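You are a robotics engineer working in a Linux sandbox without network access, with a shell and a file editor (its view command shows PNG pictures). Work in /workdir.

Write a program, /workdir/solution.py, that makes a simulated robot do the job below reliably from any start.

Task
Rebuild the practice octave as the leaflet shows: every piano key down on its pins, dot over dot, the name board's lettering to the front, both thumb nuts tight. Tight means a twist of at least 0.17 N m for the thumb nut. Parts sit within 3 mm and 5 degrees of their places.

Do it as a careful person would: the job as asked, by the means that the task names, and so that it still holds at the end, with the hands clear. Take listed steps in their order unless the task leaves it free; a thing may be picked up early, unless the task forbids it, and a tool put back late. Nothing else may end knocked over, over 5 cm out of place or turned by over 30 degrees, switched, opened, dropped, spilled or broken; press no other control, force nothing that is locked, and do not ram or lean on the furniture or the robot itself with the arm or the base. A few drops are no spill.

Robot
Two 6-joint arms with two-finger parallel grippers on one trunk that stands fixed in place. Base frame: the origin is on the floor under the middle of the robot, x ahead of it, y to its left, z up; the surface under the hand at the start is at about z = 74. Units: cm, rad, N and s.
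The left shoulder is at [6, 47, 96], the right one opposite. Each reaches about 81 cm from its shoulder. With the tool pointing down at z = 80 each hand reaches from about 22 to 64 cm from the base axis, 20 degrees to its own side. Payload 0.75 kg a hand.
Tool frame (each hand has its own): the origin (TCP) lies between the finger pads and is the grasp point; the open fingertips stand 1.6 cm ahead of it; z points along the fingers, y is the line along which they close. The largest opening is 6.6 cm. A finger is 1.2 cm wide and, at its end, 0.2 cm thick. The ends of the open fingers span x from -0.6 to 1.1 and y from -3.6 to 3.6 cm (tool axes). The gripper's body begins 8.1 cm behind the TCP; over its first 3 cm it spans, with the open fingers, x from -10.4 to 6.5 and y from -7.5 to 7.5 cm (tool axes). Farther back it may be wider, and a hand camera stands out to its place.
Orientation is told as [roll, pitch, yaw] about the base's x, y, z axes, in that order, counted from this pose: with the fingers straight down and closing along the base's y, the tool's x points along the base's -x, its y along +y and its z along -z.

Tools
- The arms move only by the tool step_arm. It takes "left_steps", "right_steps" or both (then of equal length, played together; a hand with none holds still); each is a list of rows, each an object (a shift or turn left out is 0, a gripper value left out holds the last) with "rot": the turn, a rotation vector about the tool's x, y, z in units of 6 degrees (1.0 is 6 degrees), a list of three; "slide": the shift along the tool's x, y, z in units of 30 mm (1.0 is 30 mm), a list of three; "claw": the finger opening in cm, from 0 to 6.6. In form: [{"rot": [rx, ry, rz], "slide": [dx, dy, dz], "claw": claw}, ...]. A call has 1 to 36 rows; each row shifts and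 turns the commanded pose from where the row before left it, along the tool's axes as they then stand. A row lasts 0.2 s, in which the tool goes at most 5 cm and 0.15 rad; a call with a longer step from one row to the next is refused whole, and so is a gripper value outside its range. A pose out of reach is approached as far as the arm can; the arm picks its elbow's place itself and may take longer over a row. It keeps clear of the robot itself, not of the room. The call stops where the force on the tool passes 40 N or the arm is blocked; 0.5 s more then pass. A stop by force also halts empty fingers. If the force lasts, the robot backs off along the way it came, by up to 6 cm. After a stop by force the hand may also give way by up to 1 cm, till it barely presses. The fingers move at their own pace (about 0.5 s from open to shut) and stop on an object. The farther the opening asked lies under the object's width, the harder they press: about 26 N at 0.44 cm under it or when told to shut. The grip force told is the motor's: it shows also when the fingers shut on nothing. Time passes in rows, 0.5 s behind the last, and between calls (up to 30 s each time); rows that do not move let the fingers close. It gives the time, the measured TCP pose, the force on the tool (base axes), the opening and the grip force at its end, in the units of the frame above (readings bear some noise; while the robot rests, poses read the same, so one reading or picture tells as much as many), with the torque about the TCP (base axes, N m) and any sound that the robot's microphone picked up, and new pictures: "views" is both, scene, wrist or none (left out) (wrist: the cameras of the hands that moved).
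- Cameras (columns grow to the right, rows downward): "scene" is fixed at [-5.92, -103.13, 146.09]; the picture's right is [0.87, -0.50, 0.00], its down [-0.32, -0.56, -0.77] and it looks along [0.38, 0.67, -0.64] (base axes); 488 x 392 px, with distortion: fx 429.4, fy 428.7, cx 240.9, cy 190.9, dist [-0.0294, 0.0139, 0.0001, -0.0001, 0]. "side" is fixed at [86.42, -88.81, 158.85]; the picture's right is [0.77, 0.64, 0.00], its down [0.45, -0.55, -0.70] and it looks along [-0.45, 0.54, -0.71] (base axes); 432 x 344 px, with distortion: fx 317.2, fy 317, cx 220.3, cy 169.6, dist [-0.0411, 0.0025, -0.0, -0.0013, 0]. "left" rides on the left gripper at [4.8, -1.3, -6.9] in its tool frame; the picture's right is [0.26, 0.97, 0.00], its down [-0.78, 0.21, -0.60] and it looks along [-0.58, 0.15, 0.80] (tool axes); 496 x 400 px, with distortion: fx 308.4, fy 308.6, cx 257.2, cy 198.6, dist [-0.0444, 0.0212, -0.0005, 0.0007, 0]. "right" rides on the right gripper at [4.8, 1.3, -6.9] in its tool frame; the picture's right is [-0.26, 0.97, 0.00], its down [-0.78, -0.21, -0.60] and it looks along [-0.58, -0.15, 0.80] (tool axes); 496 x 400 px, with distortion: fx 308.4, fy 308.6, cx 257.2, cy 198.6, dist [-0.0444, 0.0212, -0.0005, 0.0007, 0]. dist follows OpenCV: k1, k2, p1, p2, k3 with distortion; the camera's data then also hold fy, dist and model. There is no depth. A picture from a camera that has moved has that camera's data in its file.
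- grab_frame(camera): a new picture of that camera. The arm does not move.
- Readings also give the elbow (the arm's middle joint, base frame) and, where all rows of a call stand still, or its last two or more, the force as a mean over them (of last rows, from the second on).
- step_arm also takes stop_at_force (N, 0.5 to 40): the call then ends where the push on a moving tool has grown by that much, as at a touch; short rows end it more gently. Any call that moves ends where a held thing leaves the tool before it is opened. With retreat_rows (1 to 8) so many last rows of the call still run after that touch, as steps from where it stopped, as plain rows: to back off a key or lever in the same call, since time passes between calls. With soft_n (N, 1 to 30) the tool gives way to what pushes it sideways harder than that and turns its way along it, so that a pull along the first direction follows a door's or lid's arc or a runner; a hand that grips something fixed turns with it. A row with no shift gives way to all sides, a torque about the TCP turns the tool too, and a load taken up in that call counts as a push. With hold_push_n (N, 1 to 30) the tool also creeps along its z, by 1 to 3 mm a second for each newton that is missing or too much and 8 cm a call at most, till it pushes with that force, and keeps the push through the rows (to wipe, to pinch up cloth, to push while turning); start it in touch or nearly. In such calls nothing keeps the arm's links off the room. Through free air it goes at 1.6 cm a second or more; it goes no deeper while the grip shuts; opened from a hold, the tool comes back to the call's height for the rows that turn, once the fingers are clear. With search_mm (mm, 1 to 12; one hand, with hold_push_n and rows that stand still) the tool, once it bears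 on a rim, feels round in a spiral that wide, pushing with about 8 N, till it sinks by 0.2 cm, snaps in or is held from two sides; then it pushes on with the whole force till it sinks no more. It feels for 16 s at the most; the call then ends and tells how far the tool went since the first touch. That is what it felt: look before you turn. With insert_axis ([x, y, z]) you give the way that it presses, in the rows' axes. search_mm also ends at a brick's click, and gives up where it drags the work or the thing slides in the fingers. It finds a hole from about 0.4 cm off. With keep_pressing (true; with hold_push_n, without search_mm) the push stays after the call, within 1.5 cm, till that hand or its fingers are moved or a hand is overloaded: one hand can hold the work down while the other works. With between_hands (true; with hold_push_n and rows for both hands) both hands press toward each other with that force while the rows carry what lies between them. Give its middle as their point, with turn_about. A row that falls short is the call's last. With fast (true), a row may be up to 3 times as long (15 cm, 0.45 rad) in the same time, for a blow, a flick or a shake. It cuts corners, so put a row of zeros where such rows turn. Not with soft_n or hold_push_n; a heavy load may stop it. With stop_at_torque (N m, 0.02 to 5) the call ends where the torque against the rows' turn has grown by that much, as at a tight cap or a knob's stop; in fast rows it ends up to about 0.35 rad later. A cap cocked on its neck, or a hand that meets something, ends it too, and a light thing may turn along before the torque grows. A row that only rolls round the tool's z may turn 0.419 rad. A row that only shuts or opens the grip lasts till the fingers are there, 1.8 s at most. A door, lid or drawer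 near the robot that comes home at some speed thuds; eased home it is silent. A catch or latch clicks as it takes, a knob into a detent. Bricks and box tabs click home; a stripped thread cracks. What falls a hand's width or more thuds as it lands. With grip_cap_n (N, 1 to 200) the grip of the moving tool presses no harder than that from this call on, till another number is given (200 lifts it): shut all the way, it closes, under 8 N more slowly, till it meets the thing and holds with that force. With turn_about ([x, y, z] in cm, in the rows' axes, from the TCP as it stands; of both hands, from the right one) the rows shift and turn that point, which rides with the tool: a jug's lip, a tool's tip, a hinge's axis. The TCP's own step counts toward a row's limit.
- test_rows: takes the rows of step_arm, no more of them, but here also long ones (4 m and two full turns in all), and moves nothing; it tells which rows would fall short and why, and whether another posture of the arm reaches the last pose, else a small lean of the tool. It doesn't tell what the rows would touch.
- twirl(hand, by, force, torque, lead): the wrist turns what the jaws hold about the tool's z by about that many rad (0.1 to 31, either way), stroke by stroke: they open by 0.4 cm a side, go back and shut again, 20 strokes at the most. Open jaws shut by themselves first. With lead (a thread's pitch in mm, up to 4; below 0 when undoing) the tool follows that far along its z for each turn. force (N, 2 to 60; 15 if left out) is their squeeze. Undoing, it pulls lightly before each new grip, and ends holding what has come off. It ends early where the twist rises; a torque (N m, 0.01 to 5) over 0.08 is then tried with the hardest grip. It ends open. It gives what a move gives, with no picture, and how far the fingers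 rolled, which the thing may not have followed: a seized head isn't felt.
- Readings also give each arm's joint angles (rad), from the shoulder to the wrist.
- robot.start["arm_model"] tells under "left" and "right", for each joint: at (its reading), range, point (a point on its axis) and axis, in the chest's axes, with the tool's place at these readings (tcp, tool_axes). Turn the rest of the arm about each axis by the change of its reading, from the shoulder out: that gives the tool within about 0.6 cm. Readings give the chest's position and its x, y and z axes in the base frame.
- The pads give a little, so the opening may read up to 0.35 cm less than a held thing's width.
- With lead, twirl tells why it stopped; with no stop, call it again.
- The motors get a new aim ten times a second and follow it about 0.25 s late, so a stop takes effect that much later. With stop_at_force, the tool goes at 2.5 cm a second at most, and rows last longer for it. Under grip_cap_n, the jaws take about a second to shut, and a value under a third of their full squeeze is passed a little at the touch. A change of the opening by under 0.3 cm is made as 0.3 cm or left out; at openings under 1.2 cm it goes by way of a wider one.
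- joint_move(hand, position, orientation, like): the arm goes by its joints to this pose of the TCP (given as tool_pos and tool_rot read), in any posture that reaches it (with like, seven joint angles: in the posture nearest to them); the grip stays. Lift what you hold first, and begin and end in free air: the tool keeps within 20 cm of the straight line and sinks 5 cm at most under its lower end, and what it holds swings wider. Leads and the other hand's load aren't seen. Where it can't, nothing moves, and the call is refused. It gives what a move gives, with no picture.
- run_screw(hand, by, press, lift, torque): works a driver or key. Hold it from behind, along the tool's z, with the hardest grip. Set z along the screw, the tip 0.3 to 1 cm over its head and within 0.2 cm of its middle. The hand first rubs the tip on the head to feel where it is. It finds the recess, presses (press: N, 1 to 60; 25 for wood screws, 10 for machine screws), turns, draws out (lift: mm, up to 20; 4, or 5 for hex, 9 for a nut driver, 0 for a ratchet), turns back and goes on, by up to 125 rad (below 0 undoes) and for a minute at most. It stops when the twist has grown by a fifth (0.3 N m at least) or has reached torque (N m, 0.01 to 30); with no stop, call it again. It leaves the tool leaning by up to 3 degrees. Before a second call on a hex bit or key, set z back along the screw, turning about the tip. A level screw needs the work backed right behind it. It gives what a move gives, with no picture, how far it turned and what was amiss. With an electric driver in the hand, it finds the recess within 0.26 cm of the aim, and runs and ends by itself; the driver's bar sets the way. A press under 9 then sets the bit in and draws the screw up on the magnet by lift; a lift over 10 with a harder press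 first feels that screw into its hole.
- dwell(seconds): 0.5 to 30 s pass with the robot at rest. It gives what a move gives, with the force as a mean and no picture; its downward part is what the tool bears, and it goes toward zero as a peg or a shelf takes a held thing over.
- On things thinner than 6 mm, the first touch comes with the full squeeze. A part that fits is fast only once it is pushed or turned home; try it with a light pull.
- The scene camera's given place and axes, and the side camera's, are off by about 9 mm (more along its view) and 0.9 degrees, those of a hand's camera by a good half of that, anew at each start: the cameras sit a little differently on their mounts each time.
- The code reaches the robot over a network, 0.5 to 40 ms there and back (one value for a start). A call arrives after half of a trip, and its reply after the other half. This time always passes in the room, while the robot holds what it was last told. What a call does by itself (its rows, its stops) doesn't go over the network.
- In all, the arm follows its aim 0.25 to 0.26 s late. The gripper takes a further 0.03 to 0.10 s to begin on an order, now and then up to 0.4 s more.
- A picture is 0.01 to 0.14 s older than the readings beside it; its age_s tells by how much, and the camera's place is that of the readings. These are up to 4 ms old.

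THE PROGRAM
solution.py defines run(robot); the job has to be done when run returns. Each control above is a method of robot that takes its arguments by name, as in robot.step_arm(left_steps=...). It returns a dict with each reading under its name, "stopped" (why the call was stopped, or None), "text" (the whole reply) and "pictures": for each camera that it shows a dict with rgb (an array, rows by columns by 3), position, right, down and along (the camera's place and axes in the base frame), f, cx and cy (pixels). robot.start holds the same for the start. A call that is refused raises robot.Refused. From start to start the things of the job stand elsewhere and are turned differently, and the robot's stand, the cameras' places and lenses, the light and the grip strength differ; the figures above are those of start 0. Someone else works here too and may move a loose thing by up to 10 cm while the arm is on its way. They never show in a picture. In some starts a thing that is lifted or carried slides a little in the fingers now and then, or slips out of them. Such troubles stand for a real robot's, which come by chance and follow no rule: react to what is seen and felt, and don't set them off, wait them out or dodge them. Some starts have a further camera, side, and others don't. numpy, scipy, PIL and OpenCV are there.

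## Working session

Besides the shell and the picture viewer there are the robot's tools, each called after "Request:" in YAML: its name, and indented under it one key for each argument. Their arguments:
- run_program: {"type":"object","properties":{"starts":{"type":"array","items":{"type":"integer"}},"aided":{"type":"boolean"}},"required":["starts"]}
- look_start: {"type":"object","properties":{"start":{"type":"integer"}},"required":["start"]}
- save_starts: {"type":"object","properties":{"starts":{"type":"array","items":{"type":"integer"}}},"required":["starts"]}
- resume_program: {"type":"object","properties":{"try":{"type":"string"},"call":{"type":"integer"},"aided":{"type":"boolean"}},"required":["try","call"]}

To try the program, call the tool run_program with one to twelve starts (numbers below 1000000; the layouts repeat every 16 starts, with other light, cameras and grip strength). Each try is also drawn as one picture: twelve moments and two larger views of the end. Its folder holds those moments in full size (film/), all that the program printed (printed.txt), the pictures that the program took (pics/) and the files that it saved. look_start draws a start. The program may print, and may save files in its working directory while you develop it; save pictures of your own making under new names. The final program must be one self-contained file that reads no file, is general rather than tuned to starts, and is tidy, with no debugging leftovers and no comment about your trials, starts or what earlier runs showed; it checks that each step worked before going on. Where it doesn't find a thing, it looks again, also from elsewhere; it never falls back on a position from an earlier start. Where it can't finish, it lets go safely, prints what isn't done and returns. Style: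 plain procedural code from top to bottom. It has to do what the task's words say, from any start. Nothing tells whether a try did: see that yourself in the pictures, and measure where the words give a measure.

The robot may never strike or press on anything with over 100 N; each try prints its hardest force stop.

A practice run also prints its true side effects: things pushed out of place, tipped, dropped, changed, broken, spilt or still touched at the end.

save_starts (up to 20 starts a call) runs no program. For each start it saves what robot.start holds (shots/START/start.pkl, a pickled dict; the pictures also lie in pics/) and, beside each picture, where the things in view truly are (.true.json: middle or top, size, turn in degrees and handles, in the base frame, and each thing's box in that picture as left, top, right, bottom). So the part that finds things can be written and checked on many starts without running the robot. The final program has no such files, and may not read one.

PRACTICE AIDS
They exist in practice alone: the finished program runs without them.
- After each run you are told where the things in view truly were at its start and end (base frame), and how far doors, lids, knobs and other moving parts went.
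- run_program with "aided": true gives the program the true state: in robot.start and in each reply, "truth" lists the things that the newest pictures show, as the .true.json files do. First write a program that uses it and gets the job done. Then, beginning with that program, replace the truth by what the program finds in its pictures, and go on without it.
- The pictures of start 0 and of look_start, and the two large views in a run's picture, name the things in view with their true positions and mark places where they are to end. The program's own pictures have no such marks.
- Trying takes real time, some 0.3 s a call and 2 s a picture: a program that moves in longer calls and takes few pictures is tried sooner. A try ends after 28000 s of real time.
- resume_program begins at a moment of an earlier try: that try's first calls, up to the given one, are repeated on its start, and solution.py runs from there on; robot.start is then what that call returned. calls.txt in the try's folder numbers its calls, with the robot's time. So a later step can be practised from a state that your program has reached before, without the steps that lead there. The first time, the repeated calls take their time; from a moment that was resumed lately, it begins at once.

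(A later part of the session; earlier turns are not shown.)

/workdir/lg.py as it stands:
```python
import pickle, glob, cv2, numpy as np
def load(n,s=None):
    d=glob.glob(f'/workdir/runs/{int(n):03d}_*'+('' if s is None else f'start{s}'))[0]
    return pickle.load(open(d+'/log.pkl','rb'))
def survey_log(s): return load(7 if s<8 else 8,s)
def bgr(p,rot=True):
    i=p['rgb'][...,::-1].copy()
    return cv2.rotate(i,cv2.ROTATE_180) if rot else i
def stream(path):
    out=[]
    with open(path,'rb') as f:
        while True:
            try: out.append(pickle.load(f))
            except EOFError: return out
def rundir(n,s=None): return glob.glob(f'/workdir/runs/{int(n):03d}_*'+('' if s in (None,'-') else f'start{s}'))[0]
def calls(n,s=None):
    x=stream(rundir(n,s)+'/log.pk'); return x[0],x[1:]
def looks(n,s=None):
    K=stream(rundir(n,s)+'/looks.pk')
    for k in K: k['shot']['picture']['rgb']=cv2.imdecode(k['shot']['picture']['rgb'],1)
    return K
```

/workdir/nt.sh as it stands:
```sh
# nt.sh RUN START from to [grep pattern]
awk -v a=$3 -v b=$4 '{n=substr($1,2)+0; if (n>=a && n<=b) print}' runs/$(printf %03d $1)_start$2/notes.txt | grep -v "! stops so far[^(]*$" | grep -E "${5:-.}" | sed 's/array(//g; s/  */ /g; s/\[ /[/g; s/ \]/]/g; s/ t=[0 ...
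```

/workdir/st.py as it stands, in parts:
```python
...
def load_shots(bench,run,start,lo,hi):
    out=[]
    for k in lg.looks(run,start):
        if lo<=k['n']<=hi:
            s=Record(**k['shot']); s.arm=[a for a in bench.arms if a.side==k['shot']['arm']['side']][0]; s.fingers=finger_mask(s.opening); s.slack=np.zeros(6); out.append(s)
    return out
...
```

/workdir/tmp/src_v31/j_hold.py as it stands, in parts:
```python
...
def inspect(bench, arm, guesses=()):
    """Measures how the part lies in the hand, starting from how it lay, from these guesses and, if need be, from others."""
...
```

Request:
run_program:
  starts: [131,132,133,134,135,136,137,138,139,140,141]

```text
start 131: the program ran to its end; ended at 1756 s after 837 calls; force stops 0; side effects: none; picture: runs/031_start131/film.png
truly, at the start (base frame, cm): red dot piano key middle [37.3, -35.9, 74.9], turned -86.0 degrees; orange dot piano key middle [41.6, 16.7, 74.9], turned -90.0 degrees; yellow dot piano key middle [40.7, -46.2, 74.9], turned -85.0 degrees; green dot piano key middle [41.1, 1.2, 74.9], turned -91.0 degrees; teal dot piano key middle [43.6, 27.3, 74.9], turned -96.0 degrees; blue dot piano key middle [46.2, -57.6, 74.9], turned -92.0 degrees; purple dot piano key middle [35.4, 11.7, 74.9], turned -94.0 degrees; pink dot piano key middle [35.1, -40.7, 74.9], turned -90.0 degrees; black piano key middle [39.3, 22.3, 75.5], turned -88.0 degrees; black piano key middle [45.2, 5.9, 75.5], turned -94.0 degrees; black piano key middle [39.0, -30.6, 75.5], turned -95.0 degrees; black piano key middle [38.0, -51.8, 75.5], turned -95.0 degrees; black piano key middle [44.1, 36.0, 75.5], turned -79.0 degrees; cheek block middle [61.6, -8.2, 76.2], turned 85.0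 degrees; cheek block middle [61.5, -24.7, 76.2], turned 78.0 degrees; front strip middle [68.3, 20.4, 75.1], turned -64.0 degrees
truly, at the end (base frame, cm): red dot piano key middle [38.2, -8.6, 77.8], turned -91.0 degrees; orange dot piano key middle [38.1, -11.0, 77.8], turned -91.0 degrees; yellow dot piano key middle [38.1, -13.4, 77.8], turned -91.0 degrees; green dot piano key middle [38.2, -15.7, 77.8], turned -91.0 degrees; teal dot piano key middle [38.2, -18.0, 77.8], turned -90.0 degrees; blue dot piano key middle [38.1, -20.4, 77.8], turned -91.0 degrees; purple dot piano key middle [38.1, -22.7, 77.8], turned -91.0 degrees; pink dot piano key middle [38.1, -25.1, 77.8], turned -91.0 degrees; black piano key middle [40.4, -12.5, 78.4], turned -91.0 degrees; black piano key middle [40.4, -16.5, 78.4], turned -91.0 degrees; black piano key middle [40.5, -19.3, 78.4], turned -90.0 degrees; black piano key middle [40.4, -21.9, 78.4], turned -91.0 degrees; black piano key middle [40.5, -9.6, 78.4], turned -91.0 degrees; cheek block middle [31.2, -6.1, 77.9], turned -90.0 degrees; cheek block middle [31.0, -27.6, 77.9], turned -91.0 degrees; front strip middle [24.4, -16.7, 76.8], turned -91.0 degrees
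The octave is rebuilt and both thumb nuts are tight.

start 132: the program ran to its end; ended at 1675 s after 780 calls; force stops 0; side effects: none; picture: runs/031_start132/film.png
truly, at the start (base frame, cm): red dot piano key middle [36.6, -25.3, 74.9], turned -90.0 degrees; orange dot piano key middle [39.3, 27.3, 74.9], turned -89.0 degrees; yellow dot piano key middle [40.0, -36.8, 74.9], turned -93.0 degrees; green dot piano key middle [34.8, 12.0, 74.9], turned -94.0 degrees; teal dot piano key middle [38.4, 38.0, 74.9], turned -91.0 degrees; blue dot piano key middle [37.6, -49.1, 74.9], turned -80.0 degrees; purple dot piano key middle [33.8, 21.0, 74.9], turned -87.0 degrees; pink dot piano key middle [34.8, -30.8, 74.9], turned -92.0 degrees; black piano key middle [38.5, 33.2, 75.5], turned -97.0 degrees; black piano key middle [39.4, 16.8, 75.5], turned -90.0 degrees; black piano key middle [33.4, -20.9, 75.5], turned -88.0 degrees; black piano key middle [31.4, -42.6, 75.5], turned -92.0 degrees; black piano key middle [38.8, 45.7, 75.5], turned 98.0 degrees; cheek block middle [63.6, 0.6, 76.2], turned 47.0 degrees; cheek block middle [61.8, -14.8, 76.2], turned -4.0 degrees; front strip middle [58.3, 22.7, 75.1], turned -93.0 degrees
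truly, at the end (base frame, cm): red dot piano key middle [37.3, 4.3, 77.8], turned -89.0 degrees; orange dot piano key middle [37.2, 2.0, 77.8], turned -90.0 degrees; yellow dot piano key middle [37.3, -0.4, 77.8], turned -89.0 degrees; green dot piano key middle [37.4, -2.7, 77.8], turned -89.0 degrees; teal dot piano key middle [37.4, -5.1, 77.8], turned -90.0 degrees; blue dot piano key middle [37.3, -7.4, 77.8], turned -89.0 degrees; purple dot piano key middle [37.4, -9.8, 77.8], turned -90.0 degrees; pink dot piano key middle [37.5, -12.1, 77.8], turned -90.0 degrees; black piano key middle [39.5, 0.6, 78.4], turned -89.0 degrees; black piano key middle [39.6, -3.5, 78.4], turned -90.0 degrees; black piano key middle [39.6, -6.2, 78.4], turned -89.0 degrees; black piano key middle [39.8, -8.9, 78.4], turned -89.0 degrees; black piano key middle [39.5, 3.4, 78.4], turned -89.0 degrees; cheek block middle [30.2, 6.8, 77.9], turned -89.0 degrees; cheek block middle [30.4, -14.7, 77.9], turned -90.0 degrees; front strip middle [23.5, -4.0, 76.8], turned -89.0 degrees
Setback: the purple key slipped out of the hand.
The octave is rebuilt and both thumb nuts are tight.

start 133: the program ran to its end; ended at 1818 s after 861 calls; force stops 0; side effects: none; picture: runs/031_start133/film.png
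truly, at the start (base frame, cm): red dot piano key middle [38.8, -35.6, 74.9], turned -88.0 degrees; orange dot piano key middle [39.6, 15.7, 74.9], turned -90.0 degrees; yellow dot piano key middle [37.4, -46.0, 74.9], turned -88.0 degrees; green dot piano key middle [39.4, 2.4, 74.9], turned -86.0 degrees; teal dot piano key middle [35.9, 27.5, 74.9], turned -96.0 degrees; blue dot piano key middle [34.8, -55.8, 74.9], turned -89.0 degrees; purple dot piano key middle [38.0, 11.8, 74.9], turned -90.0 degrees; pink dot piano key middle [37.5, -40.7, 74.9], turned -90.0 degrees; black piano key middle [38.4, 21.4, 75.5], turned -84.0 degrees; black piano key middle [41.0, 6.7, 75.5], turned -89.0 degrees; black piano key middle [47.8, -30.2, 75.5], turned -87.0 degrees; black piano key middle [39.4, -51.4, 75.5], turned -87.0 degrees; black piano key middle [46.6, 35.0, 75.5], turned -83.0 degrees; cheek block middle [62.6, -6.4, 76.2], turned -151.0 degrees; cheek block middle [63.6, -21.1, 76.2], turned 48.0 degrees; front strip middle [55.6, 17.3, 75.1], turned -86.0 degrees
truly, at the end (base frame, cm): red dot piano key middle [37.2, -8.0, 77.8], turned -91.0 degrees; orange dot piano key middle [37.2, -10.4, 77.8], turned -91.0 degrees; yellow dot piano key middle [37.2, -12.7, 77.8], turned -91.0 degrees; green dot piano key middle [37.2, -15.1, 77.8], turned -90.0 degrees; teal dot piano key middle [37.2, -17.4, 77.8], turned -90.0 degrees; blue dot piano key middle [37.1, -19.8, 77.8], turned -90.0 degrees; purple dot piano key middle [37.0, -22.1, 77.8], turned -90.0 degrees; pink dot piano key middle [37.1, -24.5, 77.8], turned -91.0 degrees; black piano key middle [39.5, -11.8, 78.4], turned -91.0 degrees; black piano key middle [39.4, -15.9, 78.4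], turned -91.0 degrees; black piano key middle [39.4, -18.6, 78.4], turned -91.0 degrees; black piano key middle [39.3, -21.3, 78.4], turned -91.0 degrees; black piano key middle [39.5, -9.0, 78.4], turned -91.0 degrees; cheek block middle [30.2, -5.4, 77.9], turned -91.0 degrees; cheek block middle [29.9, -26.9, 77.9], turned -91.0 degrees; front strip middle [23.4, -16.1, 76.8], turned -91.0 degrees
The octave is rebuilt and both thumb nuts are tight.

start 134: the program ran to its end; ended at 2115 s after 1023 calls; force stops 0; side effects: none; picture: runs/031_start134/film.png
truly, at the start (base frame, cm): red dot piano key middle [34.6, -36.8, 74.9], turned -96.0 degrees; orange dot piano key middle [37.4, 18.1, 74.9], turned -89.0 degrees; yellow dot piano key middle [37.3, -48.2, 74.9], turned -91.0 degrees; green dot piano key middle [36.5, 0.9, 74.9], turned -91.0 degrees; teal dot piano key middle [38.0, 27.5, 74.9], turned -90.0 degrees; blue dot piano key middle [39.6, -57.3, 74.9], turned -94.0 degrees; purple dot piano key middle [41.1, 11.0, 74.9], turned -88.0 degrees; pink dot piano key middle [35.8, -42.3, 74.9], turned -91.0 degrees; black piano key middle [38.7, 23.1, 75.5], turned -91.0 degrees; black piano key middle [39.2, 5.7, 75.5], turned -83.0 degrees; black piano key middle [44.6, -29.9, 75.5], turned -89.0 degrees; black piano key middle [39.5, -52.0, 75.5], turned -91.0 degrees; black piano key middle [50.8, 32.6, 75.5], turned -96.0 degrees; cheek block middle [62.0, -9.3, 76.2], turned 22.0 degrees; cheek block middle [67.5, -51.8, 76.2], turned -80.0 degrees; front strip middle [32.8, 39.3, 75.1], turned 179.0 degrees
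truly, at the end (base frame, cm): red dot piano key middle [37.4, -8.1, 77.8], turned -90.0 degrees; orange dot piano key middle [37.3, -10.4, 77.8], turned -90.0 degrees; yellow dot piano key middle [37.2, -12.7, 77.8], turned -90.0 degrees; green dot piano key middle [37.3, -15.1, 77.8], turned -90.0 degrees; teal dot piano key middle [37.3, -17.4, 77.8], turned -91.0 degrees; blue dot piano key middle [37.2, -19.8, 77.8], turned -90.0 degrees; purple dot piano key middle [37.2, -22.1, 77.8], turned -91.0 degrees; pink dot piano key middle [37.2, -24.5, 77.8], turned -90.0 degrees; black piano key middle [39.6, -11.8, 78.4], turned -90.0 degrees; black piano key middle [39.6, -15.9, 78.4], turned -91.0 degrees; black piano key middle [39.6, -18.6, 78.4], turned -90.0 degrees; black piano key middle [39.5, -21.3, 78.4], turned -91.0 degrees; black piano key middle [39.7, -9.0, 78.4], turned -91.0 degrees; cheek block middle [30.3, -5.5, 77.9], turned -90.0 degrees; cheek block middle [30.2, -27.0, 77.9], turned -90.0 degrees; front strip middle [23.5, -16.1, 76.8], turned -90.0 degrees
Setback: the teal key is not where it was.
Setback: the black key slipped out of the hand.
Setback: the cheek block slipped out of the hand.
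Setback: the cheek block slipped out of the hand.
The octave is rebuilt and both thumb nuts are tight.

start 135: the program ran to its end; ended at 1727 s after 830 calls; force stops 0; side effects: none; picture: runs/031_start135/film.png
truly, at the start (base frame, cm): red dot piano key middle [38.0, -36.5, 74.9], turned -90.0 degrees; orange dot piano key middle [35.1, 17.9, 74.9], turned -92.0 degrees; yellow dot piano key middle [39.3, -47.9, 74.9], turned -87.0 degrees; green dot piano key middle [34.2, 2.8, 74.9], turned -91.0 degrees; teal dot piano key middle [37.9, 26.4, 74.9], turned -90.0 degrees; blue dot piano key middle [37.8, -61.7, 74.9], turned -102.0 degrees; purple dot piano key middle [34.7, 11.7, 74.9], turned -95.0 degrees; pink dot piano key middle [38.3, -41.1, 74.9], turned -88.0 degrees; black piano key middle [39.4, 22.2, 75.5], turned -90.0 degrees; black piano key middle [39.4, 6.8, 75.5], turned -90.0 degrees; black piano key middle [37.3, -30.9, 75.5], turned -89.0 degrees; black piano key middle [41.7, -53.6, 75.5], turned -91.0 degrees; black piano key middle [31.7, 36.2, 75.5], turned -86.0 degrees; cheek block middle [61.1, -3.9, 76.2], turned 135.0 degrees; cheek block middle [67.6, -30.5, 76.2], turned 0.0 degrees; front strip middle [55.0, 17.1, 75.1], turned -92.0 degrees
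truly, at the end (base frame, cm): red dot piano key middle [36.6, -7.8, 77.8], turned -90.0 degrees; orange dot piano key middle [36.5, -10.1, 77.8], turned -90.0 degrees; yellow dot piano key middle [36.6, -12.5, 77.8], turned -90.0 degrees; green dot piano key middle [36.6, -14.8, 77.8], turned -90.0 degrees; teal dot piano key middle [36.6, -17.2, 77.8], turned -90.0 degrees; blue dot piano key middle [36.4, -19.5, 77.8], turned -90.0 degrees; purple dot piano key middle [36.6, -21.9, 77.8], turned -90.0 degrees; pink dot piano key middle [36.6, -24.2, 77.8], turned -90.0 degrees; black piano key middle [38.8, -11.6, 78.4], turned -91.0 degrees; black piano key middle [38.9, -15.7, 78.4], turned -90.0 degrees; black piano key middle [38.9, -18.4, 78.4], turned -90.0 degrees; black piano key middle [38.9, -21.1, 78.4], turned -90.0 degrees; black piano key middle [38.9, -8.7, 78.4], turned -90.0 degrees; cheek block middle [29.6, -5.3, 77.9], turned -90.0 degrees; cheek block middle [29.5, -26.8, 77.9], turned -90.0 degrees; front strip middle [22.7, -16.1, 76.8], turned -90.0 degrees
Setback: the name board slipped out of the hand.
The octave is rebuilt and both thumb nuts are tight.

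start 136: the program ran to its end; ended at 2712 s after 1177 calls; force stops 0; side effects: none; picture: runs/031_start136/film.png
truly, at the start (base frame, cm): red dot piano key middle [40.0, -36.8, 74.9], turned -91.0 degrees; orange dot piano key middle [39.3, 16.1, 74.9], turned -88.0 degrees; yellow dot piano key middle [39.0, -47.5, 74.9], turned -91.0 degrees; green dot piano key middle [34.9, 3.0, 74.9], turned -92.0 degrees; teal dot piano key middle [35.7, 27.3, 74.9], turned -89.0 degrees; blue dot piano key middle [34.7, -61.7, 74.9], turned -105.0 degrees; purple dot piano key middle [38.0, 11.8, 74.9], turned -90.0 degrees; pink dot piano key middle [42.2, -42.0, 74.9], turned -87.0 degrees; black piano key middle [36.9, 21.8, 75.5], turned -88.0 degrees; black piano key middle [39.0, 7.4, 75.5], turned -87.0 degrees; black piano key middle [37.2, -32.1, 75.5], turned -94.0 degrees; black piano key middle [36.1, -52.3, 75.5], turned -85.0 degrees; black piano key middle [41.0, 34.4, 75.5], turned -77.0 degrees; cheek block middle [63.1, -5.9, 76.2], turned -109.0 degrees; cheek block middle [63.6, -28.3, 76.2], turned 30.0 degrees; front strip middle [54.7, 15.3, 75.1], turned -91.0 degrees
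truly, at the end (base frame, cm): red dot piano key middle [38.2, -8.5, 77.8], turned -90.0 degrees; orange dot piano key middle [38.1, -10.9, 77.8], turned -91.0 degrees; yellow dot piano key middle [38.1, -13.2, 77.8], turned -91.0 degrees; green dot piano key middle [38.2, -15.6, 77.8], turned -90.0 degrees; teal dot piano key middle [38.1, -18.0, 77.8], turned -91.0 degrees; blue dot piano key middle [38.0, -20.3, 77.8], turned -91.0 degrees; purple dot piano key middle [38.0, -22.6, 77.8], turned -90.0 degrees; pink dot piano key middle [38.0, -25.0, 77.8], turned -91.0 degrees; black piano key middle [40.5, -12.3, 78.4], turned -91.0 degrees; black piano key middle [40.4, -16.4, 78.4], turned -91.0 degrees; black piano key middle [40.5, -19.1, 78.4], turned -91.0 degrees; black piano key middle [40.4, -21.8, 78.4], turned -91.0 degrees; black piano key middle [40.5, -9.5, 78.4], turned -91.0 degrees; cheek block middle [31.1, -5.9, 77.9], turned -91.0 degrees; cheek block middle [31.0, -27.4, 77.9], turned -90.0 degrees; front strip middle [24.3, -16.6, 76.8], turned -91.0 degrees
Setback: the orange key is not where it was.
Setback: the name board is not in sight.
Setback: the name board is not in sight.
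Setback: the name board is not in sight.
Setback: the name board is not in sight.
Setback: the rail has slid in the hand.
The octave is rebuilt and both thumb nuts are tight.

start 137: the program ran to its end; ended at 1788 s after 812 calls; force stops 0; side effects: none; picture: runs/031_start137/film.png
truly, at the start (base frame, cm): red dot piano key middle [34.1, -35.3, 74.9], turned -90.0 degrees; orange dot piano key middle [35.2, 16.5, 74.9], turned -90.0 degrees; yellow dot piano key middle [38.0, -47.0, 74.9], turned -90.0 degrees; green dot piano key middle [41.9, 0.2, 74.9], turned -88.0 degrees; teal dot piano key middle [39.5, 27.8, 74.9], turned -94.0 degrees; blue dot piano key middle [35.1, -56.1, 74.9], turned -88.0 degrees; purple dot piano key middle [36.2, 10.4, 74.9], turned -90.0 degrees; pink dot piano key middle [39.7, -42.4, 74.9], turned -89.0 degrees; black piano key middle [39.4, 21.9, 75.5], turned -82.0 degrees; black piano key middle [36.5, 6.5, 75.5], turned -91.0 degrees; black piano key middle [37.9, -31.3, 75.5], turned -86.0 degrees; black piano key middle [41.8, -51.8, 75.5], turned -91.0 degrees; black piano key middle [35.4, 32.7, 75.5], turned -86.0 degrees; cheek block middle [64.0, -4.7, 76.2], turned 157.0 degrees; cheek block middle [61.7, -25.0, 76.2], turned -66.0 degrees; front strip middle [56.5, 19.2, 75.1], turned -90.0 degrees
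truly, at the end (base frame, cm): red dot piano key middle [37.4, -7.9, 77.8], turned -91.0 degrees; orange dot piano key middle [37.3, -10.3, 77.8], turned -91.0 degrees; yellow dot piano key middle [37.3, -12.6, 77.8], turned -91.0 degrees; green dot piano key middle [37.3, -15.0, 77.8], turned -91.0 degrees; teal dot piano key middle [37.2, -17.3, 77.8], turned -91.0 degrees; blue dot piano key middle [37.1, -19.7, 77.8], turned -91.0 degrees; purple dot piano key middle [37.1, -22.0, 77.8], turned -91.0 degrees; pink dot piano key middle [37.1, -24.3, 77.8], turned -91.0 degrees; black piano key middle [39.6, -11.8, 78.4], turned -91.0 degrees; black piano key middle [39.6, -15.8, 78.4], turned -91.0 degrees; black piano key middle [39.5, -18.6, 78.4], turned -91.0 degrees; black piano key middle [39.4, -21.3, 78.4], turned -91.0 degrees; black piano key middle [39.7, -8.9, 78.4], turned -91.0 degrees; cheek block middle [30.4, -5.3, 77.9], turned -91.0 degrees; cheek block middle [30.0, -26.8, 77.9], turned -91.0 degrees; front strip middle [23.4, -15.9, 76.8], turned -91.0 degrees
Setback: the pink key is not where it was.
The octave is rebuilt and both thumb nuts are tight.

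start 138: the program ran to its end; ended at 1858 s after 892 calls; force stops 0; side effects: none; picture: runs/031_start138/film.png
truly, at the start (base frame, cm): red dot piano key middle [34.1, -35.5, 74.9], turned -92.0 degrees; orange dot piano key middle [38.3, 17.6, 74.9], turned -88.0 degrees; yellow dot piano key middle [36.5, -45.8, 74.9], turned -90.0 degrees; green dot piano key middle [35.8, 0.8, 74.9], turned -89.0 degrees; teal dot piano key middle [38.5, 27.3, 74.9], turned -91.0 degrees; blue dot piano key middle [34.2, -61.0, 74.9], turned -91.0 degrees; purple dot piano key middle [34.6, 12.1, 74.9], turned -89.0 degrees; pink dot piano key middle [36.1, -41.5, 74.9], turned -89.0 degrees; black piano key middle [41.0, 22.1, 75.5], turned -92.0 degrees; black piano key middle [34.9, 6.8, 75.5], turned -81.0 degrees; black piano key middle [31.8, -31.1, 75.5], turned -90.0 degrees; black piano key middle [32.8, -53.9, 75.5], turned -79.0 degrees; black piano key middle [47.2, 35.7, 75.5], turned -104.0 degrees; cheek block middle [69.1, 8.9, 76.2], turned 56.0 degrees; cheek block middle [60.5, -7.5, 76.2], turned 39.0 degrees; front strip middle [55.0, 17.5, 75.1], turned -95.0 degrees
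truly, at the end (base frame, cm): red dot piano key middle [38.1, -8.7, 77.8], turned -90.0 degrees; orange dot piano key middle [38.0, -11.0, 77.8], turned -90.0 degrees; yellow dot piano key middle [38.0, -13.4, 77.8], turned -90.0 degrees; green dot piano key middle [38.1, -15.7, 77.8], turned -90.0 degrees; teal dot piano key middle [38.1, -18.1, 77.8], turned -90.0 degrees; blue dot piano key middle [37.9, -20.4, 77.8], turned -90.0 degrees; purple dot piano key middle [37.8, -22.7, 77.8], turned -90.0 degrees; pink dot piano key middle [38.0, -25.1, 77.8], turned -91.0 degrees; black piano key middle [40.4, -12.5, 78.4], turned -91.0 degrees; black piano key middle [40.3, -16.6, 78.4], turned -91.0 degrees; black piano key middle [40.3, -19.2, 78.4], turned -91.0 degrees; black piano key middle [40.2, -21.9, 78.4], turned -91.0 degrees; black piano key middle [40.3, -9.6, 78.4], turned -91.0 degrees; cheek block middle [31.0, -6.1, 77.9], turned -91.0 degrees; cheek block middle [30.8, -27.6, 77.9], turned -91.0 degrees; front strip middle [24.2, -16.7, 76.8], turned -90.0 degrees
Setback: the purple key slipped out of the hand.
The octave is rebuilt and both thumb nuts are tight.

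start 139: the program ran to its end; ended at 1751 s after 802 calls; force stops 0; side effects: none; picture: runs/031_start139/film.png
truly, at the start (base frame, cm): red dot piano key middle [39.0, -41.7, 74.9], turned -89.0 degrees; orange dot piano key middle [37.8, 13.5, 74.9], turned -92.0 degrees; yellow dot piano key middle [36.2, -52.4, 74.9], turned -94.0 degrees; green dot piano key middle [38.5, -3.2, 74.9], turned -96.0 degrees; teal dot piano key middle [42.7, 21.4, 74.9], turned 87.0 degrees; blue dot piano key middle [36.3, -64.4, 74.9], turned -96.0 degrees; purple dot piano key middle [35.3, 6.7, 74.9], turned -90.0 degrees; pink dot piano key middle [39.3, -46.1, 74.9], turned -91.0 degrees; black piano key middle [39.4, 17.2, 75.5], turned -90.0 degrees; black piano key middle [37.4, 3.1, 75.5], turned -90.0 degrees; black piano key middle [49.2, -36.2, 75.5], turned -92.0 degrees; black piano key middle [33.4, -58.3, 75.5], turned -97.0 degrees; black piano key middle [38.0, 27.8, 75.5], turned -90.0 degrees; cheek block middle [58.3, -8.3, 76.2], turned -171.0 degrees; cheek block middle [62.4, -30.8, 76.2], turned -100.0 degrees; front strip middle [42.3, 33.9, 75.1], turned -174.0 degrees
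truly, at the end (base frame, cm): red dot piano key middle [39.6, -11.8, 77.8], turned -90.0 degrees; orange dot piano key middle [39.5, -14.2, 77.8], turned -90.0 degrees; yellow dot piano key middle [39.6, -16.5, 77.8], turned -90.0 degrees; green dot piano key middle [39.6, -18.9, 77.8], turned -90.0 degrees; teal dot piano key middle [39.6, -21.3, 77.8], turned -90.0 degrees; blue dot piano key middle [39.4, -23.6, 77.8], turned -90.0 degrees; purple dot piano key middle [39.4, -25.9, 77.8], turned -90.0 degrees; pink dot piano key middle [39.4, -28.3, 77.8], turned -90.0 degrees; black piano key middle [41.8, -15.6, 78.4], turned -90.0 degrees; black piano key middle [41.8, -19.8, 78.4], turned -91.0 degrees; black piano key middle [41.8, -22.5, 78.4], turned -90.0 degrees; black piano key middle [41.8, -25.1, 78.4], turned -90.0 degrees; black piano key middle [41.8, -12.8, 78.4], turned -90.0 degrees; cheek block middle [32.5, -9.3, 77.9], turned -91.0 degrees; cheek block middle [32.5, -30.8, 77.9], turned -90.0 degrees; front strip middle [25.7, -20.0, 76.8], turned -90.0 degrees
Setback: the teal key is not where it was.
The octave is rebuilt and both thumb nuts are tight.

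start 140: the program ran to its end; ended at 1950 s after 926 calls; force stops 0; side effects: none; picture: runs/031_start140/film.png
truly, at the start (base frame, cm): red dot piano key middle [34.2, -26.9, 74.9], turned -90.0 degrees; orange dot piano key middle [31.0, 27.0, 74.9], turned -95.0 degrees; yellow dot piano key middle [32.6, -37.9, 74.9], turned -86.0 degrees; green dot piano key middle [33.9, 11.5, 74.9], turned -94.0 degrees; teal dot piano key middle [31.0, 38.5, 74.9], turned -87.0 degrees; blue dot piano key middle [32.8, -48.1, 74.9], turned -87.0 degrees; purple dot piano key middle [34.2, 22.0, 74.9], turned -90.0 degrees; pink dot piano key middle [34.3, -32.0, 74.9], turned -89.0 degrees; black piano key middle [38.1, 33.3, 75.5], turned -88.0 degrees; black piano key middle [33.6, 17.0, 75.5], turned -84.0 degrees; black piano key middle [42.9, -20.2, 75.5], turned -89.0 degrees; black piano key middle [34.4, -42.8, 75.5], turned -94.0 degrees; black piano key middle [39.0, 48.3, 75.5], turned 102.0 degrees; cheek block middle [55.3, -1.1, 76.2], turned 4.0 degrees; cheek block middle [73.5, -37.4, 76.2], turned 72.0 degrees; front strip middle [50.7, 13.6, 75.1], turned 91.0 degrees
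truly, at the end (base frame, cm): red dot piano key middle [34.5, 2.5, 77.8], turned -85.0 degrees; orange dot piano key middle [34.7, 0.1, 77.8], turned -85.0 degrees; yellow dot piano key middle [35.0, -2.2, 77.8], turned -85.0 degrees; green dot piano key middle [35.2, -4.5, 77.8], turned -85.0 degrees; teal dot piano key middle [35.4, -6.8, 77.8], turned -85.0 degrees; blue dot piano key middle [35.4, -9.2, 77.8], turned -85.0 degrees; purple dot piano key middle [35.7, -11.5, 77.8], turned -85.0 degrees; pink dot piano key middle [35.8, -13.9, 77.8], turned -85.0 degrees; black piano key middle [37.1, -1.1, 78.4], turned -86.0 degrees; black piano key middle [37.5, -5.1, 78.4], turned -85.0 degrees; black piano key middle [37.7, -7.8, 78.4], turned -86.0 degrees; black piano key middle [38.0, -10.5, 78.4], turned -85.0 degrees; black piano key middle [36.9, 1.7, 78.4], turned -85.0 degrees; cheek block middle [27.4, 4.4, 77.9], turned -85.0 degrees; cheek block middle [29.1, -17.0, 77.9], turned -85.0 degrees; front strip middle [21.5, -6.9, 76.8], turned 95.0 degrees
Setback: the red key is not where it was.
Setback: the front strip slipped out of the hand.
Setback: the frame does not look as it should.
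The octave is rebuilt and both thumb nuts are tight.

start 141: the program ran to its end; ended at 2104 s after 1040 calls; force stops 0; side effects: none; picture: runs/031_start141/film.png
truly, at the start (base frame, cm): red dot piano key middle [39.8, -26.6, 74.9], turned -92.0 degrees; orange dot piano key middle [40.3, 27.4, 74.9], turned -89.0 degrees; yellow dot piano key middle [42.7, -37.4, 74.9], turned -89.0 degrees; green dot piano key middle [40.4, 11.3, 74.9], turned -89.0 degrees; teal dot piano key middle [39.8, 37.4, 74.9], turned -86.0 degrees; blue dot piano key middle [48.1, -50.0, 74.9], turned -92.0 degrees; purple dot piano key middle [43.8, 21.6, 74.9], turned -87.0 degrees; pink dot piano key middle [41.3, -32.1, 74.9], turned -95.0 degrees; black piano key middle [45.1, 31.6, 75.5], turned -91.0 degrees; black piano key middle [46.6, 16.9, 75.5], turned -90.0 degrees; black piano key middle [51.3, -20.7, 75.5], turned -94.0 degrees; black piano key middle [41.9, -43.4, 75.5], turned 82.0 degrees; black piano key middle [44.5, 44.1, 75.5], turned -103.0 degrees; cheek block middle [71.0, 15.1, 76.2], turned -166.0 degrees; cheek block middle [68.3, -6.9, 76.2], turned -65.0 degrees; front strip middle [60.7, 22.4, 75.1], turned -89.0 degrees
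truly, at the end (base frame, cm): red dot piano key middle [41.5, 4.9, 77.8], turned -90.0 degrees; orange dot piano key middle [41.6, 2.5, 77.8], turned -90.0 degrees; yellow dot piano key middle [41.5, 0.2, 77.8], turned -89.0 degrees; green dot piano key middle [41.6, -2.1, 77.8], turned -90.0 degrees; teal dot piano key middle [41.7, -4.5, 77.8], turned -90.0 degrees; blue dot piano key middle [41.5, -6.9, 77.8], turned -89.0 degrees; purple dot piano key middle [41.6, -9.2, 77.8], turned -89.0 degrees; pink dot piano key middle [41.6, -11.5, 77.8], turned -90.0 degrees; black piano key middle [43.8, 1.1, 78.4], turned -90.0 degrees; black piano key middle [43.9, -3.0, 78.4], turned -89.0 degrees; black piano key middle [43.9, -5.7, 78.4], turned -89.0 degrees; black piano key middle [44.0, -8.3, 78.4], turned -89.0 degrees; black piano key middle [43.9, 4.0, 78.4], turned -89.0 degrees; cheek block middle [34.5, 7.3, 77.9], turned -90.0 degrees; cheek block middle [34.6, -14.2, 77.9], turned -89.0 degrees; front strip middle [27.7, -3.5, 76.8], turned -89.0 degrees
Setback: the green key slipped out of the hand.
Setback: the purple key slipped out of the hand.
Setback: the pink key slipped out of the hand.
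The octave is rebuilt and both thumb nuts are tight.
```

```bash
cd /workdir; W=130 ./nt.sh 31 136 0 9999 "SETBACK|sought|absent|slip|== (name|rail|front)"; echo; W=150 ./nt.sh 31 140 0 9999 "SETBACK|sought|absent|slip|== (name|rail|front|thumb)"
```

```text
[76] sought name board False 0.3 [18.937 -8.046 73.955 -0.138 -0.092 1.564]
[87] sought name board True 0.27 [19.164 8.092 78.24 0.017 -0.019 1.568]
[103] frame sought [np.float64(0.6654445721798709), np.float64(0.6652198471024829)] [-0.004 0.336 -0. -0. -0. -0.009]
[130] SETBACK the orange key is not where it was
[141] sought orange key True 0.66 [31.124 18.51 74.018 0.016 -0. 0.092]
[564] == front strip left 1.35 0.45 0 False
[619] sought name board True 0.24 [19.053 6.574 78.925 0.113 -0.063 1.549]
[651] sought name board False 0.34 [19.644 5.705 78.693 0.03 -0.092 1.549]
[661] sought name board True 0.12 [19.09 4.874 77.706 -0.006 -0.043 1.558]
[661] SETBACK the name board is not in sight
[671] sought name board True 0.09 [19.094 5.541 77.918 -0.067 0.031 1.566]
[703] sought name board False 0.3 [19.09 5.685 75.332 0.118 0.075 1.558]
[713] sought name board True 0.23 [18.875 13.082 74.218 -0.085 -0.054 1.575]
[713] SETBACK the name board is not in sight
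[723] sought name board True 0.34 [18.936 6.828 79.521 0.046 0.083 -1.584]
[755] sought name board False 0.36 [18.819 -8.586 74.258 0.1 0.104 1.558]
[766] sought name board True 0.28 [18.984 -7.335 77.297 0.099 -0.036 1.565]
[766] SETBACK the name board is not in sight
[776] sought name board True 0.3 [18.965 5.426 75.384 0.03 0.046 1.563]
[807] sought name board False 0.37 [19.239 5.297 76.034 -0.064 -0.076 1.565]
[817] sought name board True 0.28 [18.868 15.749 73.596 0.062 -0.069 -1.573]
[817] SETBACK the name board is not in sight
[827] sought name board True 0.35 [19.021 14.227 79.7 0.012 -0.003 1.565]
[859] sought name board False 0.57 [63.188 15.363 73.902 -0.002 -0.02 1.995]
[869] sought name board True 0.51 [63.202 15.333 73.918 -0.005 -0.017 1.993]
[869] == name board left 2.34 0.45 0 True
[886] == name board right 0.0 0 0 False
[914] == rail right 0.51 -0.1 0 False
[933] slip [-0.355 0.009 0.35 0.003 0.301 0.008]
[933] SETBACK the rail has slid in the hand
[942] == rail right 0.0 0 0 False

[76] frame sought [np.float64(0.6498428000133785), np.float64(0.6498181889921362)] [0.2 -0.156 0. 0. -0. 0.005]
[80] SETBACK the red key is not where it was
[91] sought red key True 0.62 [26.135 -26.848 74.02 0.007 0.001 0.]
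[509] == front strip left 0.0 0 0 False
[518] SETBACK the front strip slipped out of the hand
[529] sought front strip True 0.55 [52.684 36.73 74.647 -1.547 0.346 -0.352]
[529] == front strip left 0.0 0 0 False
[570] sought front strip True 0.46 [35.668 -20.975 73.935 -0.003 -0.041 -3.138]
[570] == front strip right 0.0 0 0 False
[602] SETBACK the frame does not look as it should
[610] frame sought [np.float64(0.6137160129840232), np.float64(0.6137845831195143)] [-0.559 -2.019 -0. -0. 0. 0.074]
[618] == front strip right 0.0 0 0 False
[644] == name board left 0.45 0.15 0 False
[689] == rail right 0.0 0 0 False
[714] == thumb nut right 2.73 -0.6 0 True
[729] == thumb nut left 0.0 0 0 False
[823] == thumb nut right 1.48 -0.1 0 True
[839] == thumb nut right 0.0 0 0 False
```

```bash
cd /workdir && cat lk.py | cut -c1-200; python - <<'EOF'
from st import *
sh=load_shots(31,136,range(0,45)) if 0 else None
import inspect; print(inspect.signature(load_shots)); print(open('sv.py').read()[:1500])
EOF
```

```text
# lk.py RUN START "indices" scale cols [plain] : overlays of the logged looks -> tmp/a.png
from dev import *
from lg import looks
def rebuild(lk,before=False):
    shot=Record(**lk['shot']); shot.arm=Record(**lk['shot']['arm']); shot.fingers=finger_mask(shot.opening)
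    if not hasattr(shot,'other'): shot.other=(6.6,pose((0,0,500)))
    things=[make_part('frame','fixed',frame_solids()),make_platform(),*make_parts()]
    for t,d,b in zip(things,lk['things'],lk['before']):
        t.pose,t.grip,t.base=d['pose'],d['grip'],things[0] if d['fitted'] else None
        if before: t.pose,t.grip=b
        t.holder=shot.arm if d['held']==shot.arm.side else (Record() if d['held'] else None)
    return shot,things
if __name__=='__main__':
    K=looks(sys.argv[1],sys.argv[2]); ims=[]
    ns=[k['n'] for k in K]
    for n in eval(sys.argv[3]):
        k=K[ns.index(n)] if n in ns else K[int(np.argmin(np.abs(np.array(ns)-n)))]
        shot,things=rebuild(k); sc=float(sys.argv[4])
        im=cv2.resize(bgr(shot.picture),None,fx=2,fy=2,interpolation=cv2.INTER_CUBIC) if len(sys.argv)>6 else shot_overlay(shot,things,2)
        cv2.putText(im,str(k['n']),(5,35),0,1.2,(0,255,255),2); ims.append(im)
    mont(ims,'/workdir/tmp/a.png',sc/2,int(sys.argv[5]))
(bench, run, start, lo, hi)
# cached surveys of real runs: python sv.py K N  makes them; surveys() yields (name, bench with true poses, shots)
from st import *
import dev, lg, re
LAY=pickle.load(open('/workdir/tmp/layouts.pkl','rb'))
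def make(run,start):
    bench=load_state(run,start,38); K=[]
    with open(lg.rundir(run,start)+'/looks.pk','rb') as f:
        while len(K)<18: K.append(pickle.load(f))
    if K[-1]['n']>38: return
    jp=[k['shot']['picture']['rgb'] for k in K]; raw=[dict(k['shot']) for k in K]
    shots=unpack(bench,raw); true=[]
    for p in bench.parts: p.pose=None
    refine(shots,[bench.frame,bench.platform],{},MEDIUM)
    f,poses=LAY[start%16]; shares=[]
    for p,a in zip(bench.parts,poses): p.pose=bench.frame.pose@inverse(f)@a
    for p in bench.parts: shares.append(settle(bench,shots,p,p.pose))
    for r,s in zip(raw,shots): r['slack']=s.slack
    pickle.dump(dict(run=run,start=start,raw=raw,true=[p.pose for p in bench.parts],shares=shares),open(f'tmp/sv/{run}_{start}.pkl','wb'))
    print(run,start,[(p.name,round(s,2)) for p,s in zip(bench.parts,shares) if s<.3],flush=True)
def unpack(bench,raw):
    out=[]
    for r in raw:
        s=Record(**r); s.picture={**s.picture,'rgb':cv2.imdecode(s.picture['rgb'],1)}; s.arm=[a for a in bench.arms if a.side==r['arm']['side']][0]; s.fingers=finger_mask(s.opening); out.append(s)
    return out
def names(): return sorted(os.path.basename(f)[:-4] for f in glob.glob('/workdir/tmp/sv/*.pkl'))
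def get(name):
    d=pickle.load(open(f'/workdir/t
```

```bash
cd /workdir && cat src/f_find.py
```

```text
# ---------------------------------------------------------------- finding things on maps seen from above

CELL = 0.3
MAP_XS, MAP_YS = np.arange(-12, 110, CELL), np.arange(-108, 84, CELL)
WORKTOP = ((10, 86), (-84, 60))
ALL_YAWS = np.arange(0, 2 * np.pi, 0.04)
TINT_AXES = np.array([[1, 1, 1], [1, -1, 0], [1, 1, -2]], np.float32) / np.array([[3], [1], [2]], np.float32)
TINT_SPREADS = {"table": (0.2, 0.04, 0.03), "white": (0.13, 0.04, 0.06), "black": (0.2, 0.035, 0.035),
                "mahogany": (0.2, 0.08, 0.06), "felt": (0.2, 0.05, 0.04), "wood": (0.14, 0.035, 0.05),
                "board": (0.17, 0.035, 0.05), "brass": (0.3, 0.055, 0.1)}
GLARE = 247  # a colour channel above this may truly be brighter


def cells_at(points):
    """Rows and columns on the maps."""
    cells = ((points[..., :2] - (MAP_XS[0], MAP_YS[0])) / CELL).astype(int)
    return cells[..., 0].clip(0, len(MAP_XS) - 1), cells[..., 1].clip(0, len(MAP_YS) - 1)


def patch(xs, ys):
    """The map cells between these bounds."""
    return np.outer(*((axis > low) & (axis < high) for axis, (low, high) in ((MAP_XS, xs), (MAP_YS, ys))))


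def patch_round(a, reach):
    return patch(*((value - reach, value + reach) for value in a[:2, 3]))


def open_pixels(shot):
    """Where a picture is not hidden by the fingers."""
    clear = np.ones(shot.picture["rgb"].shape[:2], np.float32)
    for corners in apply(inverse(shot.arm.mount), shot.fingers.corners):
        flat = corners[:, :2] / np.maximum(corners[:, 2:], 0.3)
        outline = flat * shot.picture["f"] + (shot.picture["cx"], shot.picture["cy"])
        cv2.fillConvexPoly(clear, cv2.convexHull(outline.astype(np.int32)), 0)
    return cv2.erode(clear, np.ones((11, 11)))


def raw_tints(shot):
    """Brightness and two hues of each pixel."""
    return np.log(cv2.GaussianBlur(shot.picture["rgb"].astype(np.float32), (0, 0), 0.7) + 15) @ TINT_AXES.T


def commonest_hue(shots):
    hues = np.concatenate([raw_tints(shot)[open_pixels(shot) > 0][::7, 1:] for shot in shots])
    counts, first, second = np.histogram2d(*hues.T, 100, ((-0.8, 0.2), (-0.4, 0.6)))
    i, j = np.unravel_index(cv2.GaussianBlur(counts, (0, 0), 3).argmax(), counts.shape)
    return np.array([first[i], second[j]]) + 0.005


@functools.lru_cache(8)
def tints(shot):
    """The picture's tints, evened out by those of the table in it."""
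    tint, table = raw_tints(shot), TINT_AXES @ LOG_PAINTS[PAINT["table"]]
    levels = tint[(np.abs(tint[..., 1:] - shot.arm.table_hue).max(2) < 0.06) & (open_pixels(shot) > 0), 0]
    return (tint + table - np.r_[np.median(levels) if len(levels) > 500 else table[0], shot.arm.table_hue]).astype(np.float32)


def tint_miss(tint, colours, logs):
    """How far the tints of pixels with these colours lie from paints, allowing for glare."""
    miss = tint - logs.astype(np.float32) @ TINT_AXES.T
    glaring = (colours > GLARE).any(-1)
    channels = miss[glaring] @ np.linalg.inv(TINT_AXES).T
    miss[glaring] = np.where(colours[glaring] > GLARE, channels.max(1, keepdims=True), channels) @ TINT_AXES.T
    return miss


def likeness(shot, paint, pixels):
    miss = tint_miss(tints(shot)[pixels], shot.picture["rgb"][pixels], LOG_PAINTS[PAINT[paint]])
    return 1 / (1 + np.exp(np.minimum(miss ** 2 @ (0.5 / np.float32(TINT_SPREADS.get(paint, (0.2, 0.12, 0.14))) ** 2), 30) - 3.5))


def expected_paints(shot, things):
    """The paint that the things would show at each pixel."""
    picture = shot.picture
    height, width = picture["rgb"].shape[:2]
    pixels = np.dstack(np.meshgrid(np.arange(1.5, width, 4), np.arange(1.5, height, 4)))
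    lens = np.array([[picture["f"], 0, picture["cx"]], [0, picture["f"], picture["cy"]], Z])
    flat = cv2.undistortPoints(pixels.reshape(-1, 1, 2), lens, np.array(picture.get("dist", np.zeros(5))))[:, 0]
    paints = cast(bodies_in(shot, things)[1] + masks_in(shot), flat).paint.reshape(pixels.shape[:2])
    return cv2.resize(paints.astype(np.uint8), (width, height), interpolation=cv2.INTER_NEAREST)


def likenesses(shot, paints, expected, stray):
    """How much each pixel looks like each of the paints.

    What shows its expected paint counts as table, and half as itself. What does not counts as any paint by the share stray.
    """
    alike = {"table": np.zeros(expected.shape, np.float32)}
    for number in np.unique(expected):
        alike["table"][expected == number] = likeness(shot, list(PAINTS)[number], expected == number)
    for paint in paints - {"table"}:
        alike[paint] = np.maximum(likeness(shot, paint, ...), stray * (1 - alike["table"]))
        np.minimum(alike[paint], 0.5, out=alike[paint], where=expected == PAINT[paint])
    return alike


def make_maps(shots, layers, known=(), stray=0.0):
    """For each (height, paint): how much each cell at that height looks like the paint.

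    A cell counts as table if any shot shows the table through it; of what the shelf hides, nothing is known.
    """
    maps = np.zeros((len(layers), len(MAP_XS), len(MAP_YS)), np.float32)
    weights = {height: np.zeros(maps.shape[1:], np.float32) for height, paint in layers}
    unseen = {height: np.ones(maps.shape[1:], bool) for height in weights}
    for shot in shots:
        expected, clear, camera = expected_paints(shot, known), open_pixels(shot), camera_pose(shot)
        alike, past_shelf = likenesses(shot, {paint for height, paint in layers}, expected, stray), clear * (expected != PAINT["shelf"])
        near = tuple(slice(*np.searchsorted(axis, (middle - 45, middle + 45))) for axis, middle in zip((MAP_XS, MAP_YS), camera[:2, 3]))
        xs, ys = np.meshgrid(MAP_XS[near[0]], MAP_YS[near[1]], indexing="ij")
        for level in weights:
            points = np.float32(apply(inverse(camera), np.dstack([xs, ys, np.full(xs.shape, level)])))
            pixels = to_pixels(shot.picture, points[..., :2] / np.maximum(points[..., 2:], 0.1))
            seen, shown = (cv2.remap(mask, *pixels, cv2.INTER_NEAREST) for mask in (clear, past_shelf if level < SHELF else clear))
            steep = shown * ((camera[2, 3] - level) / np.linalg.norm(points, axis=2)) ** 4
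            weights[level][near] += steep
            unseen[level][near] &= seen == 0
            for layer, (height, paint) in zip(maps, layers):
                if height == level:
                    value = cv2.remap(alike[paint], *pixels, cv2.INTER_LINEAR)
                    layer[near] = np.maximum(layer[near], value * seen) if paint == "table" else layer[near] + value * steep
    for layer, (height, paint) in zip(maps, layers):
        layer[:] = layer + 0.4 * unseen[height] if paint == "table" else (layer + 0.004) / (weights[height] + 0.01)
    return maps


def stencil(form, rest):
    """Points on and around the top of a shape that lies in the pose rest: places, layers on the maps and weights."""
    corners = apply(rest, form.corners.reshape(-1, 3))
    spans = [np.linspace(low + 0.3, high - 0.3, min(int((high - low) / 1.2), 9) * 2 + 3)
             for low, high in zip(corners.min(0)[:2], corners.max(0)[:2])]
    points = np.array(list(itertools.product(*(np.r_[span[0] - 0.9, span, span[-1] + 0.9] for span in spans))))
    met = cast([(form, pose((0, 0, 9000), DOWN) @ rest)], points * [-1, 1] / (9000 - corners[:, 2].max()))
    inside = met.body == 0
    distance = np.linalg.norm(points[:, None] - points[inside], axis=2)
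    heights = np.round((9000 - met.depth[inside][distance.argmin(1)] - 0.2) / 0.6) * 0.6 + 0.2
    around = ~inside & (distance.min(1) > 0.8)
    kept = inside | around
    layers = [(round(height, 1), list(PAINTS)[paint]) for height, paint in zip(heights[kept], met.paint[kept])]
    weights = np.where(inside, 0.65 / inside.sum(), 0.35 / around.sum())
    return Record(points=points[kept], layers=layers, weights=weights[kept].astype(np.float32), rest=rest)


def search(shots, stencils, area, yaws, count, known=(), stray=0.0):
    """For each stencil the best places in the area, as (score, pose)."""
    layers = sorted({layer for item in stencils for layer in item.layers})
    maps = make_maps(shots, layers, known, stray)
    results = []
    for item in stencils:
        numbers = np.array([layers.index(layer) for layer in item.layers])
        central = {n for n in numbers[np.linalg.norm(item.points, axis=1) < 1.3] if layers[n][1] != "table"}
        seeds = np.flatnonzero(area & np.any([maps[n] > 0.41 for n in central], axis=0))
        best, best_yaw = np.zeros((2, len(seeds)))
        for yaw in yaws:
            rows, columns = np.round(item.points @ turn(Z * yaw)[:2, :2].T / CELL).astype(int).T
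            jumps = numbers * area.size + rows * len(MAP_YS) + columns
            scores = sum(weight * maps.ravel()[seeds + jump] for jump, weight in zip(jumps, item.weights))
            best, best_yaw = np.maximum(scores, best), np.where(scores > best, yaw, best_yaw)
        places, found = np.c_[MAP_XS[seeds // len(MAP_YS)], MAP_YS[seeds % len(MAP_YS)]], []
        while len(found) < count and best.any():
            n = best.argmax()
            a = flat_pose(*places[n], 0, best_yaw[n])
            found.append((float(best[n]), a @ item.rest))
            best[(np.abs((places - places[n]) @ a[:2, :2]) < item.points.max(0) * [0.8, 1]).all(1)] = 0
        results.append(found)
    return results
```

```bash
cd /workdir && cat st.py | cut -c1-220; python lk.py 31 136 "[24,26,28,30,32,34,36,859]" 0.8 4 plain
```

```text
# bench from a checkpoint: load_state(run,start,n)
from dev import *
import dev, lg
def load_state(run,start,n):
    state=pickle.load(open(f'{lg.rundir(run,start)}/state_{n}.pkl','rb')); s,L=lg.calls(run,start)
    bench=Record(robot=None,arms=[Record(**a,held=None) for a in state['arms']],parts=make_parts(),frame=make_part("frame","fixed",frame_solids()),platform=make_platform(),backdrop=state['backdrop'].astype(float),worktop
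    bench.things=[bench.frame,bench.platform,*bench.parts]
    for t,d in zip(bench.things,state['things']):
        d.pop('place'); t.base=bench.frame if d.pop('fitted') else None; vars(t).update(d)
    for a,k in zip(bench.arms,state['held']):
        if k is not None: a.held=bench.things[k]; a.held.holder=a
    read_arms(bench,([e['r'] for e in L if e['n']==n] or [s])[0]); return bench
def load_shots(bench,run,start,lo,hi):
    out=[]
    for k in lg.looks(run,start):
        if lo<=k['n']<=hi:
            s=Record(**k['shot']); s.arm=[a for a in bench.arms if a.side==k['shot']['arm']['side']][0]; s.fingers=finger_mask(s.opening); s.slack=np.zeros(6); out.append(s)
    return out
def show_shots(bench,shots,scale=.9,cols=4,extra=()):
    ims=[]
    for s in shots:
        im=shot_overlay(s,bench.things+list(extra),2); cv2.putText(im,str(getattr(s,'n','')),(5,35),0,1.2,(0,255,255),2); ims.append(im)
    mont(ims,'/workdir/tmp/a.png',scale/2,cols)
```

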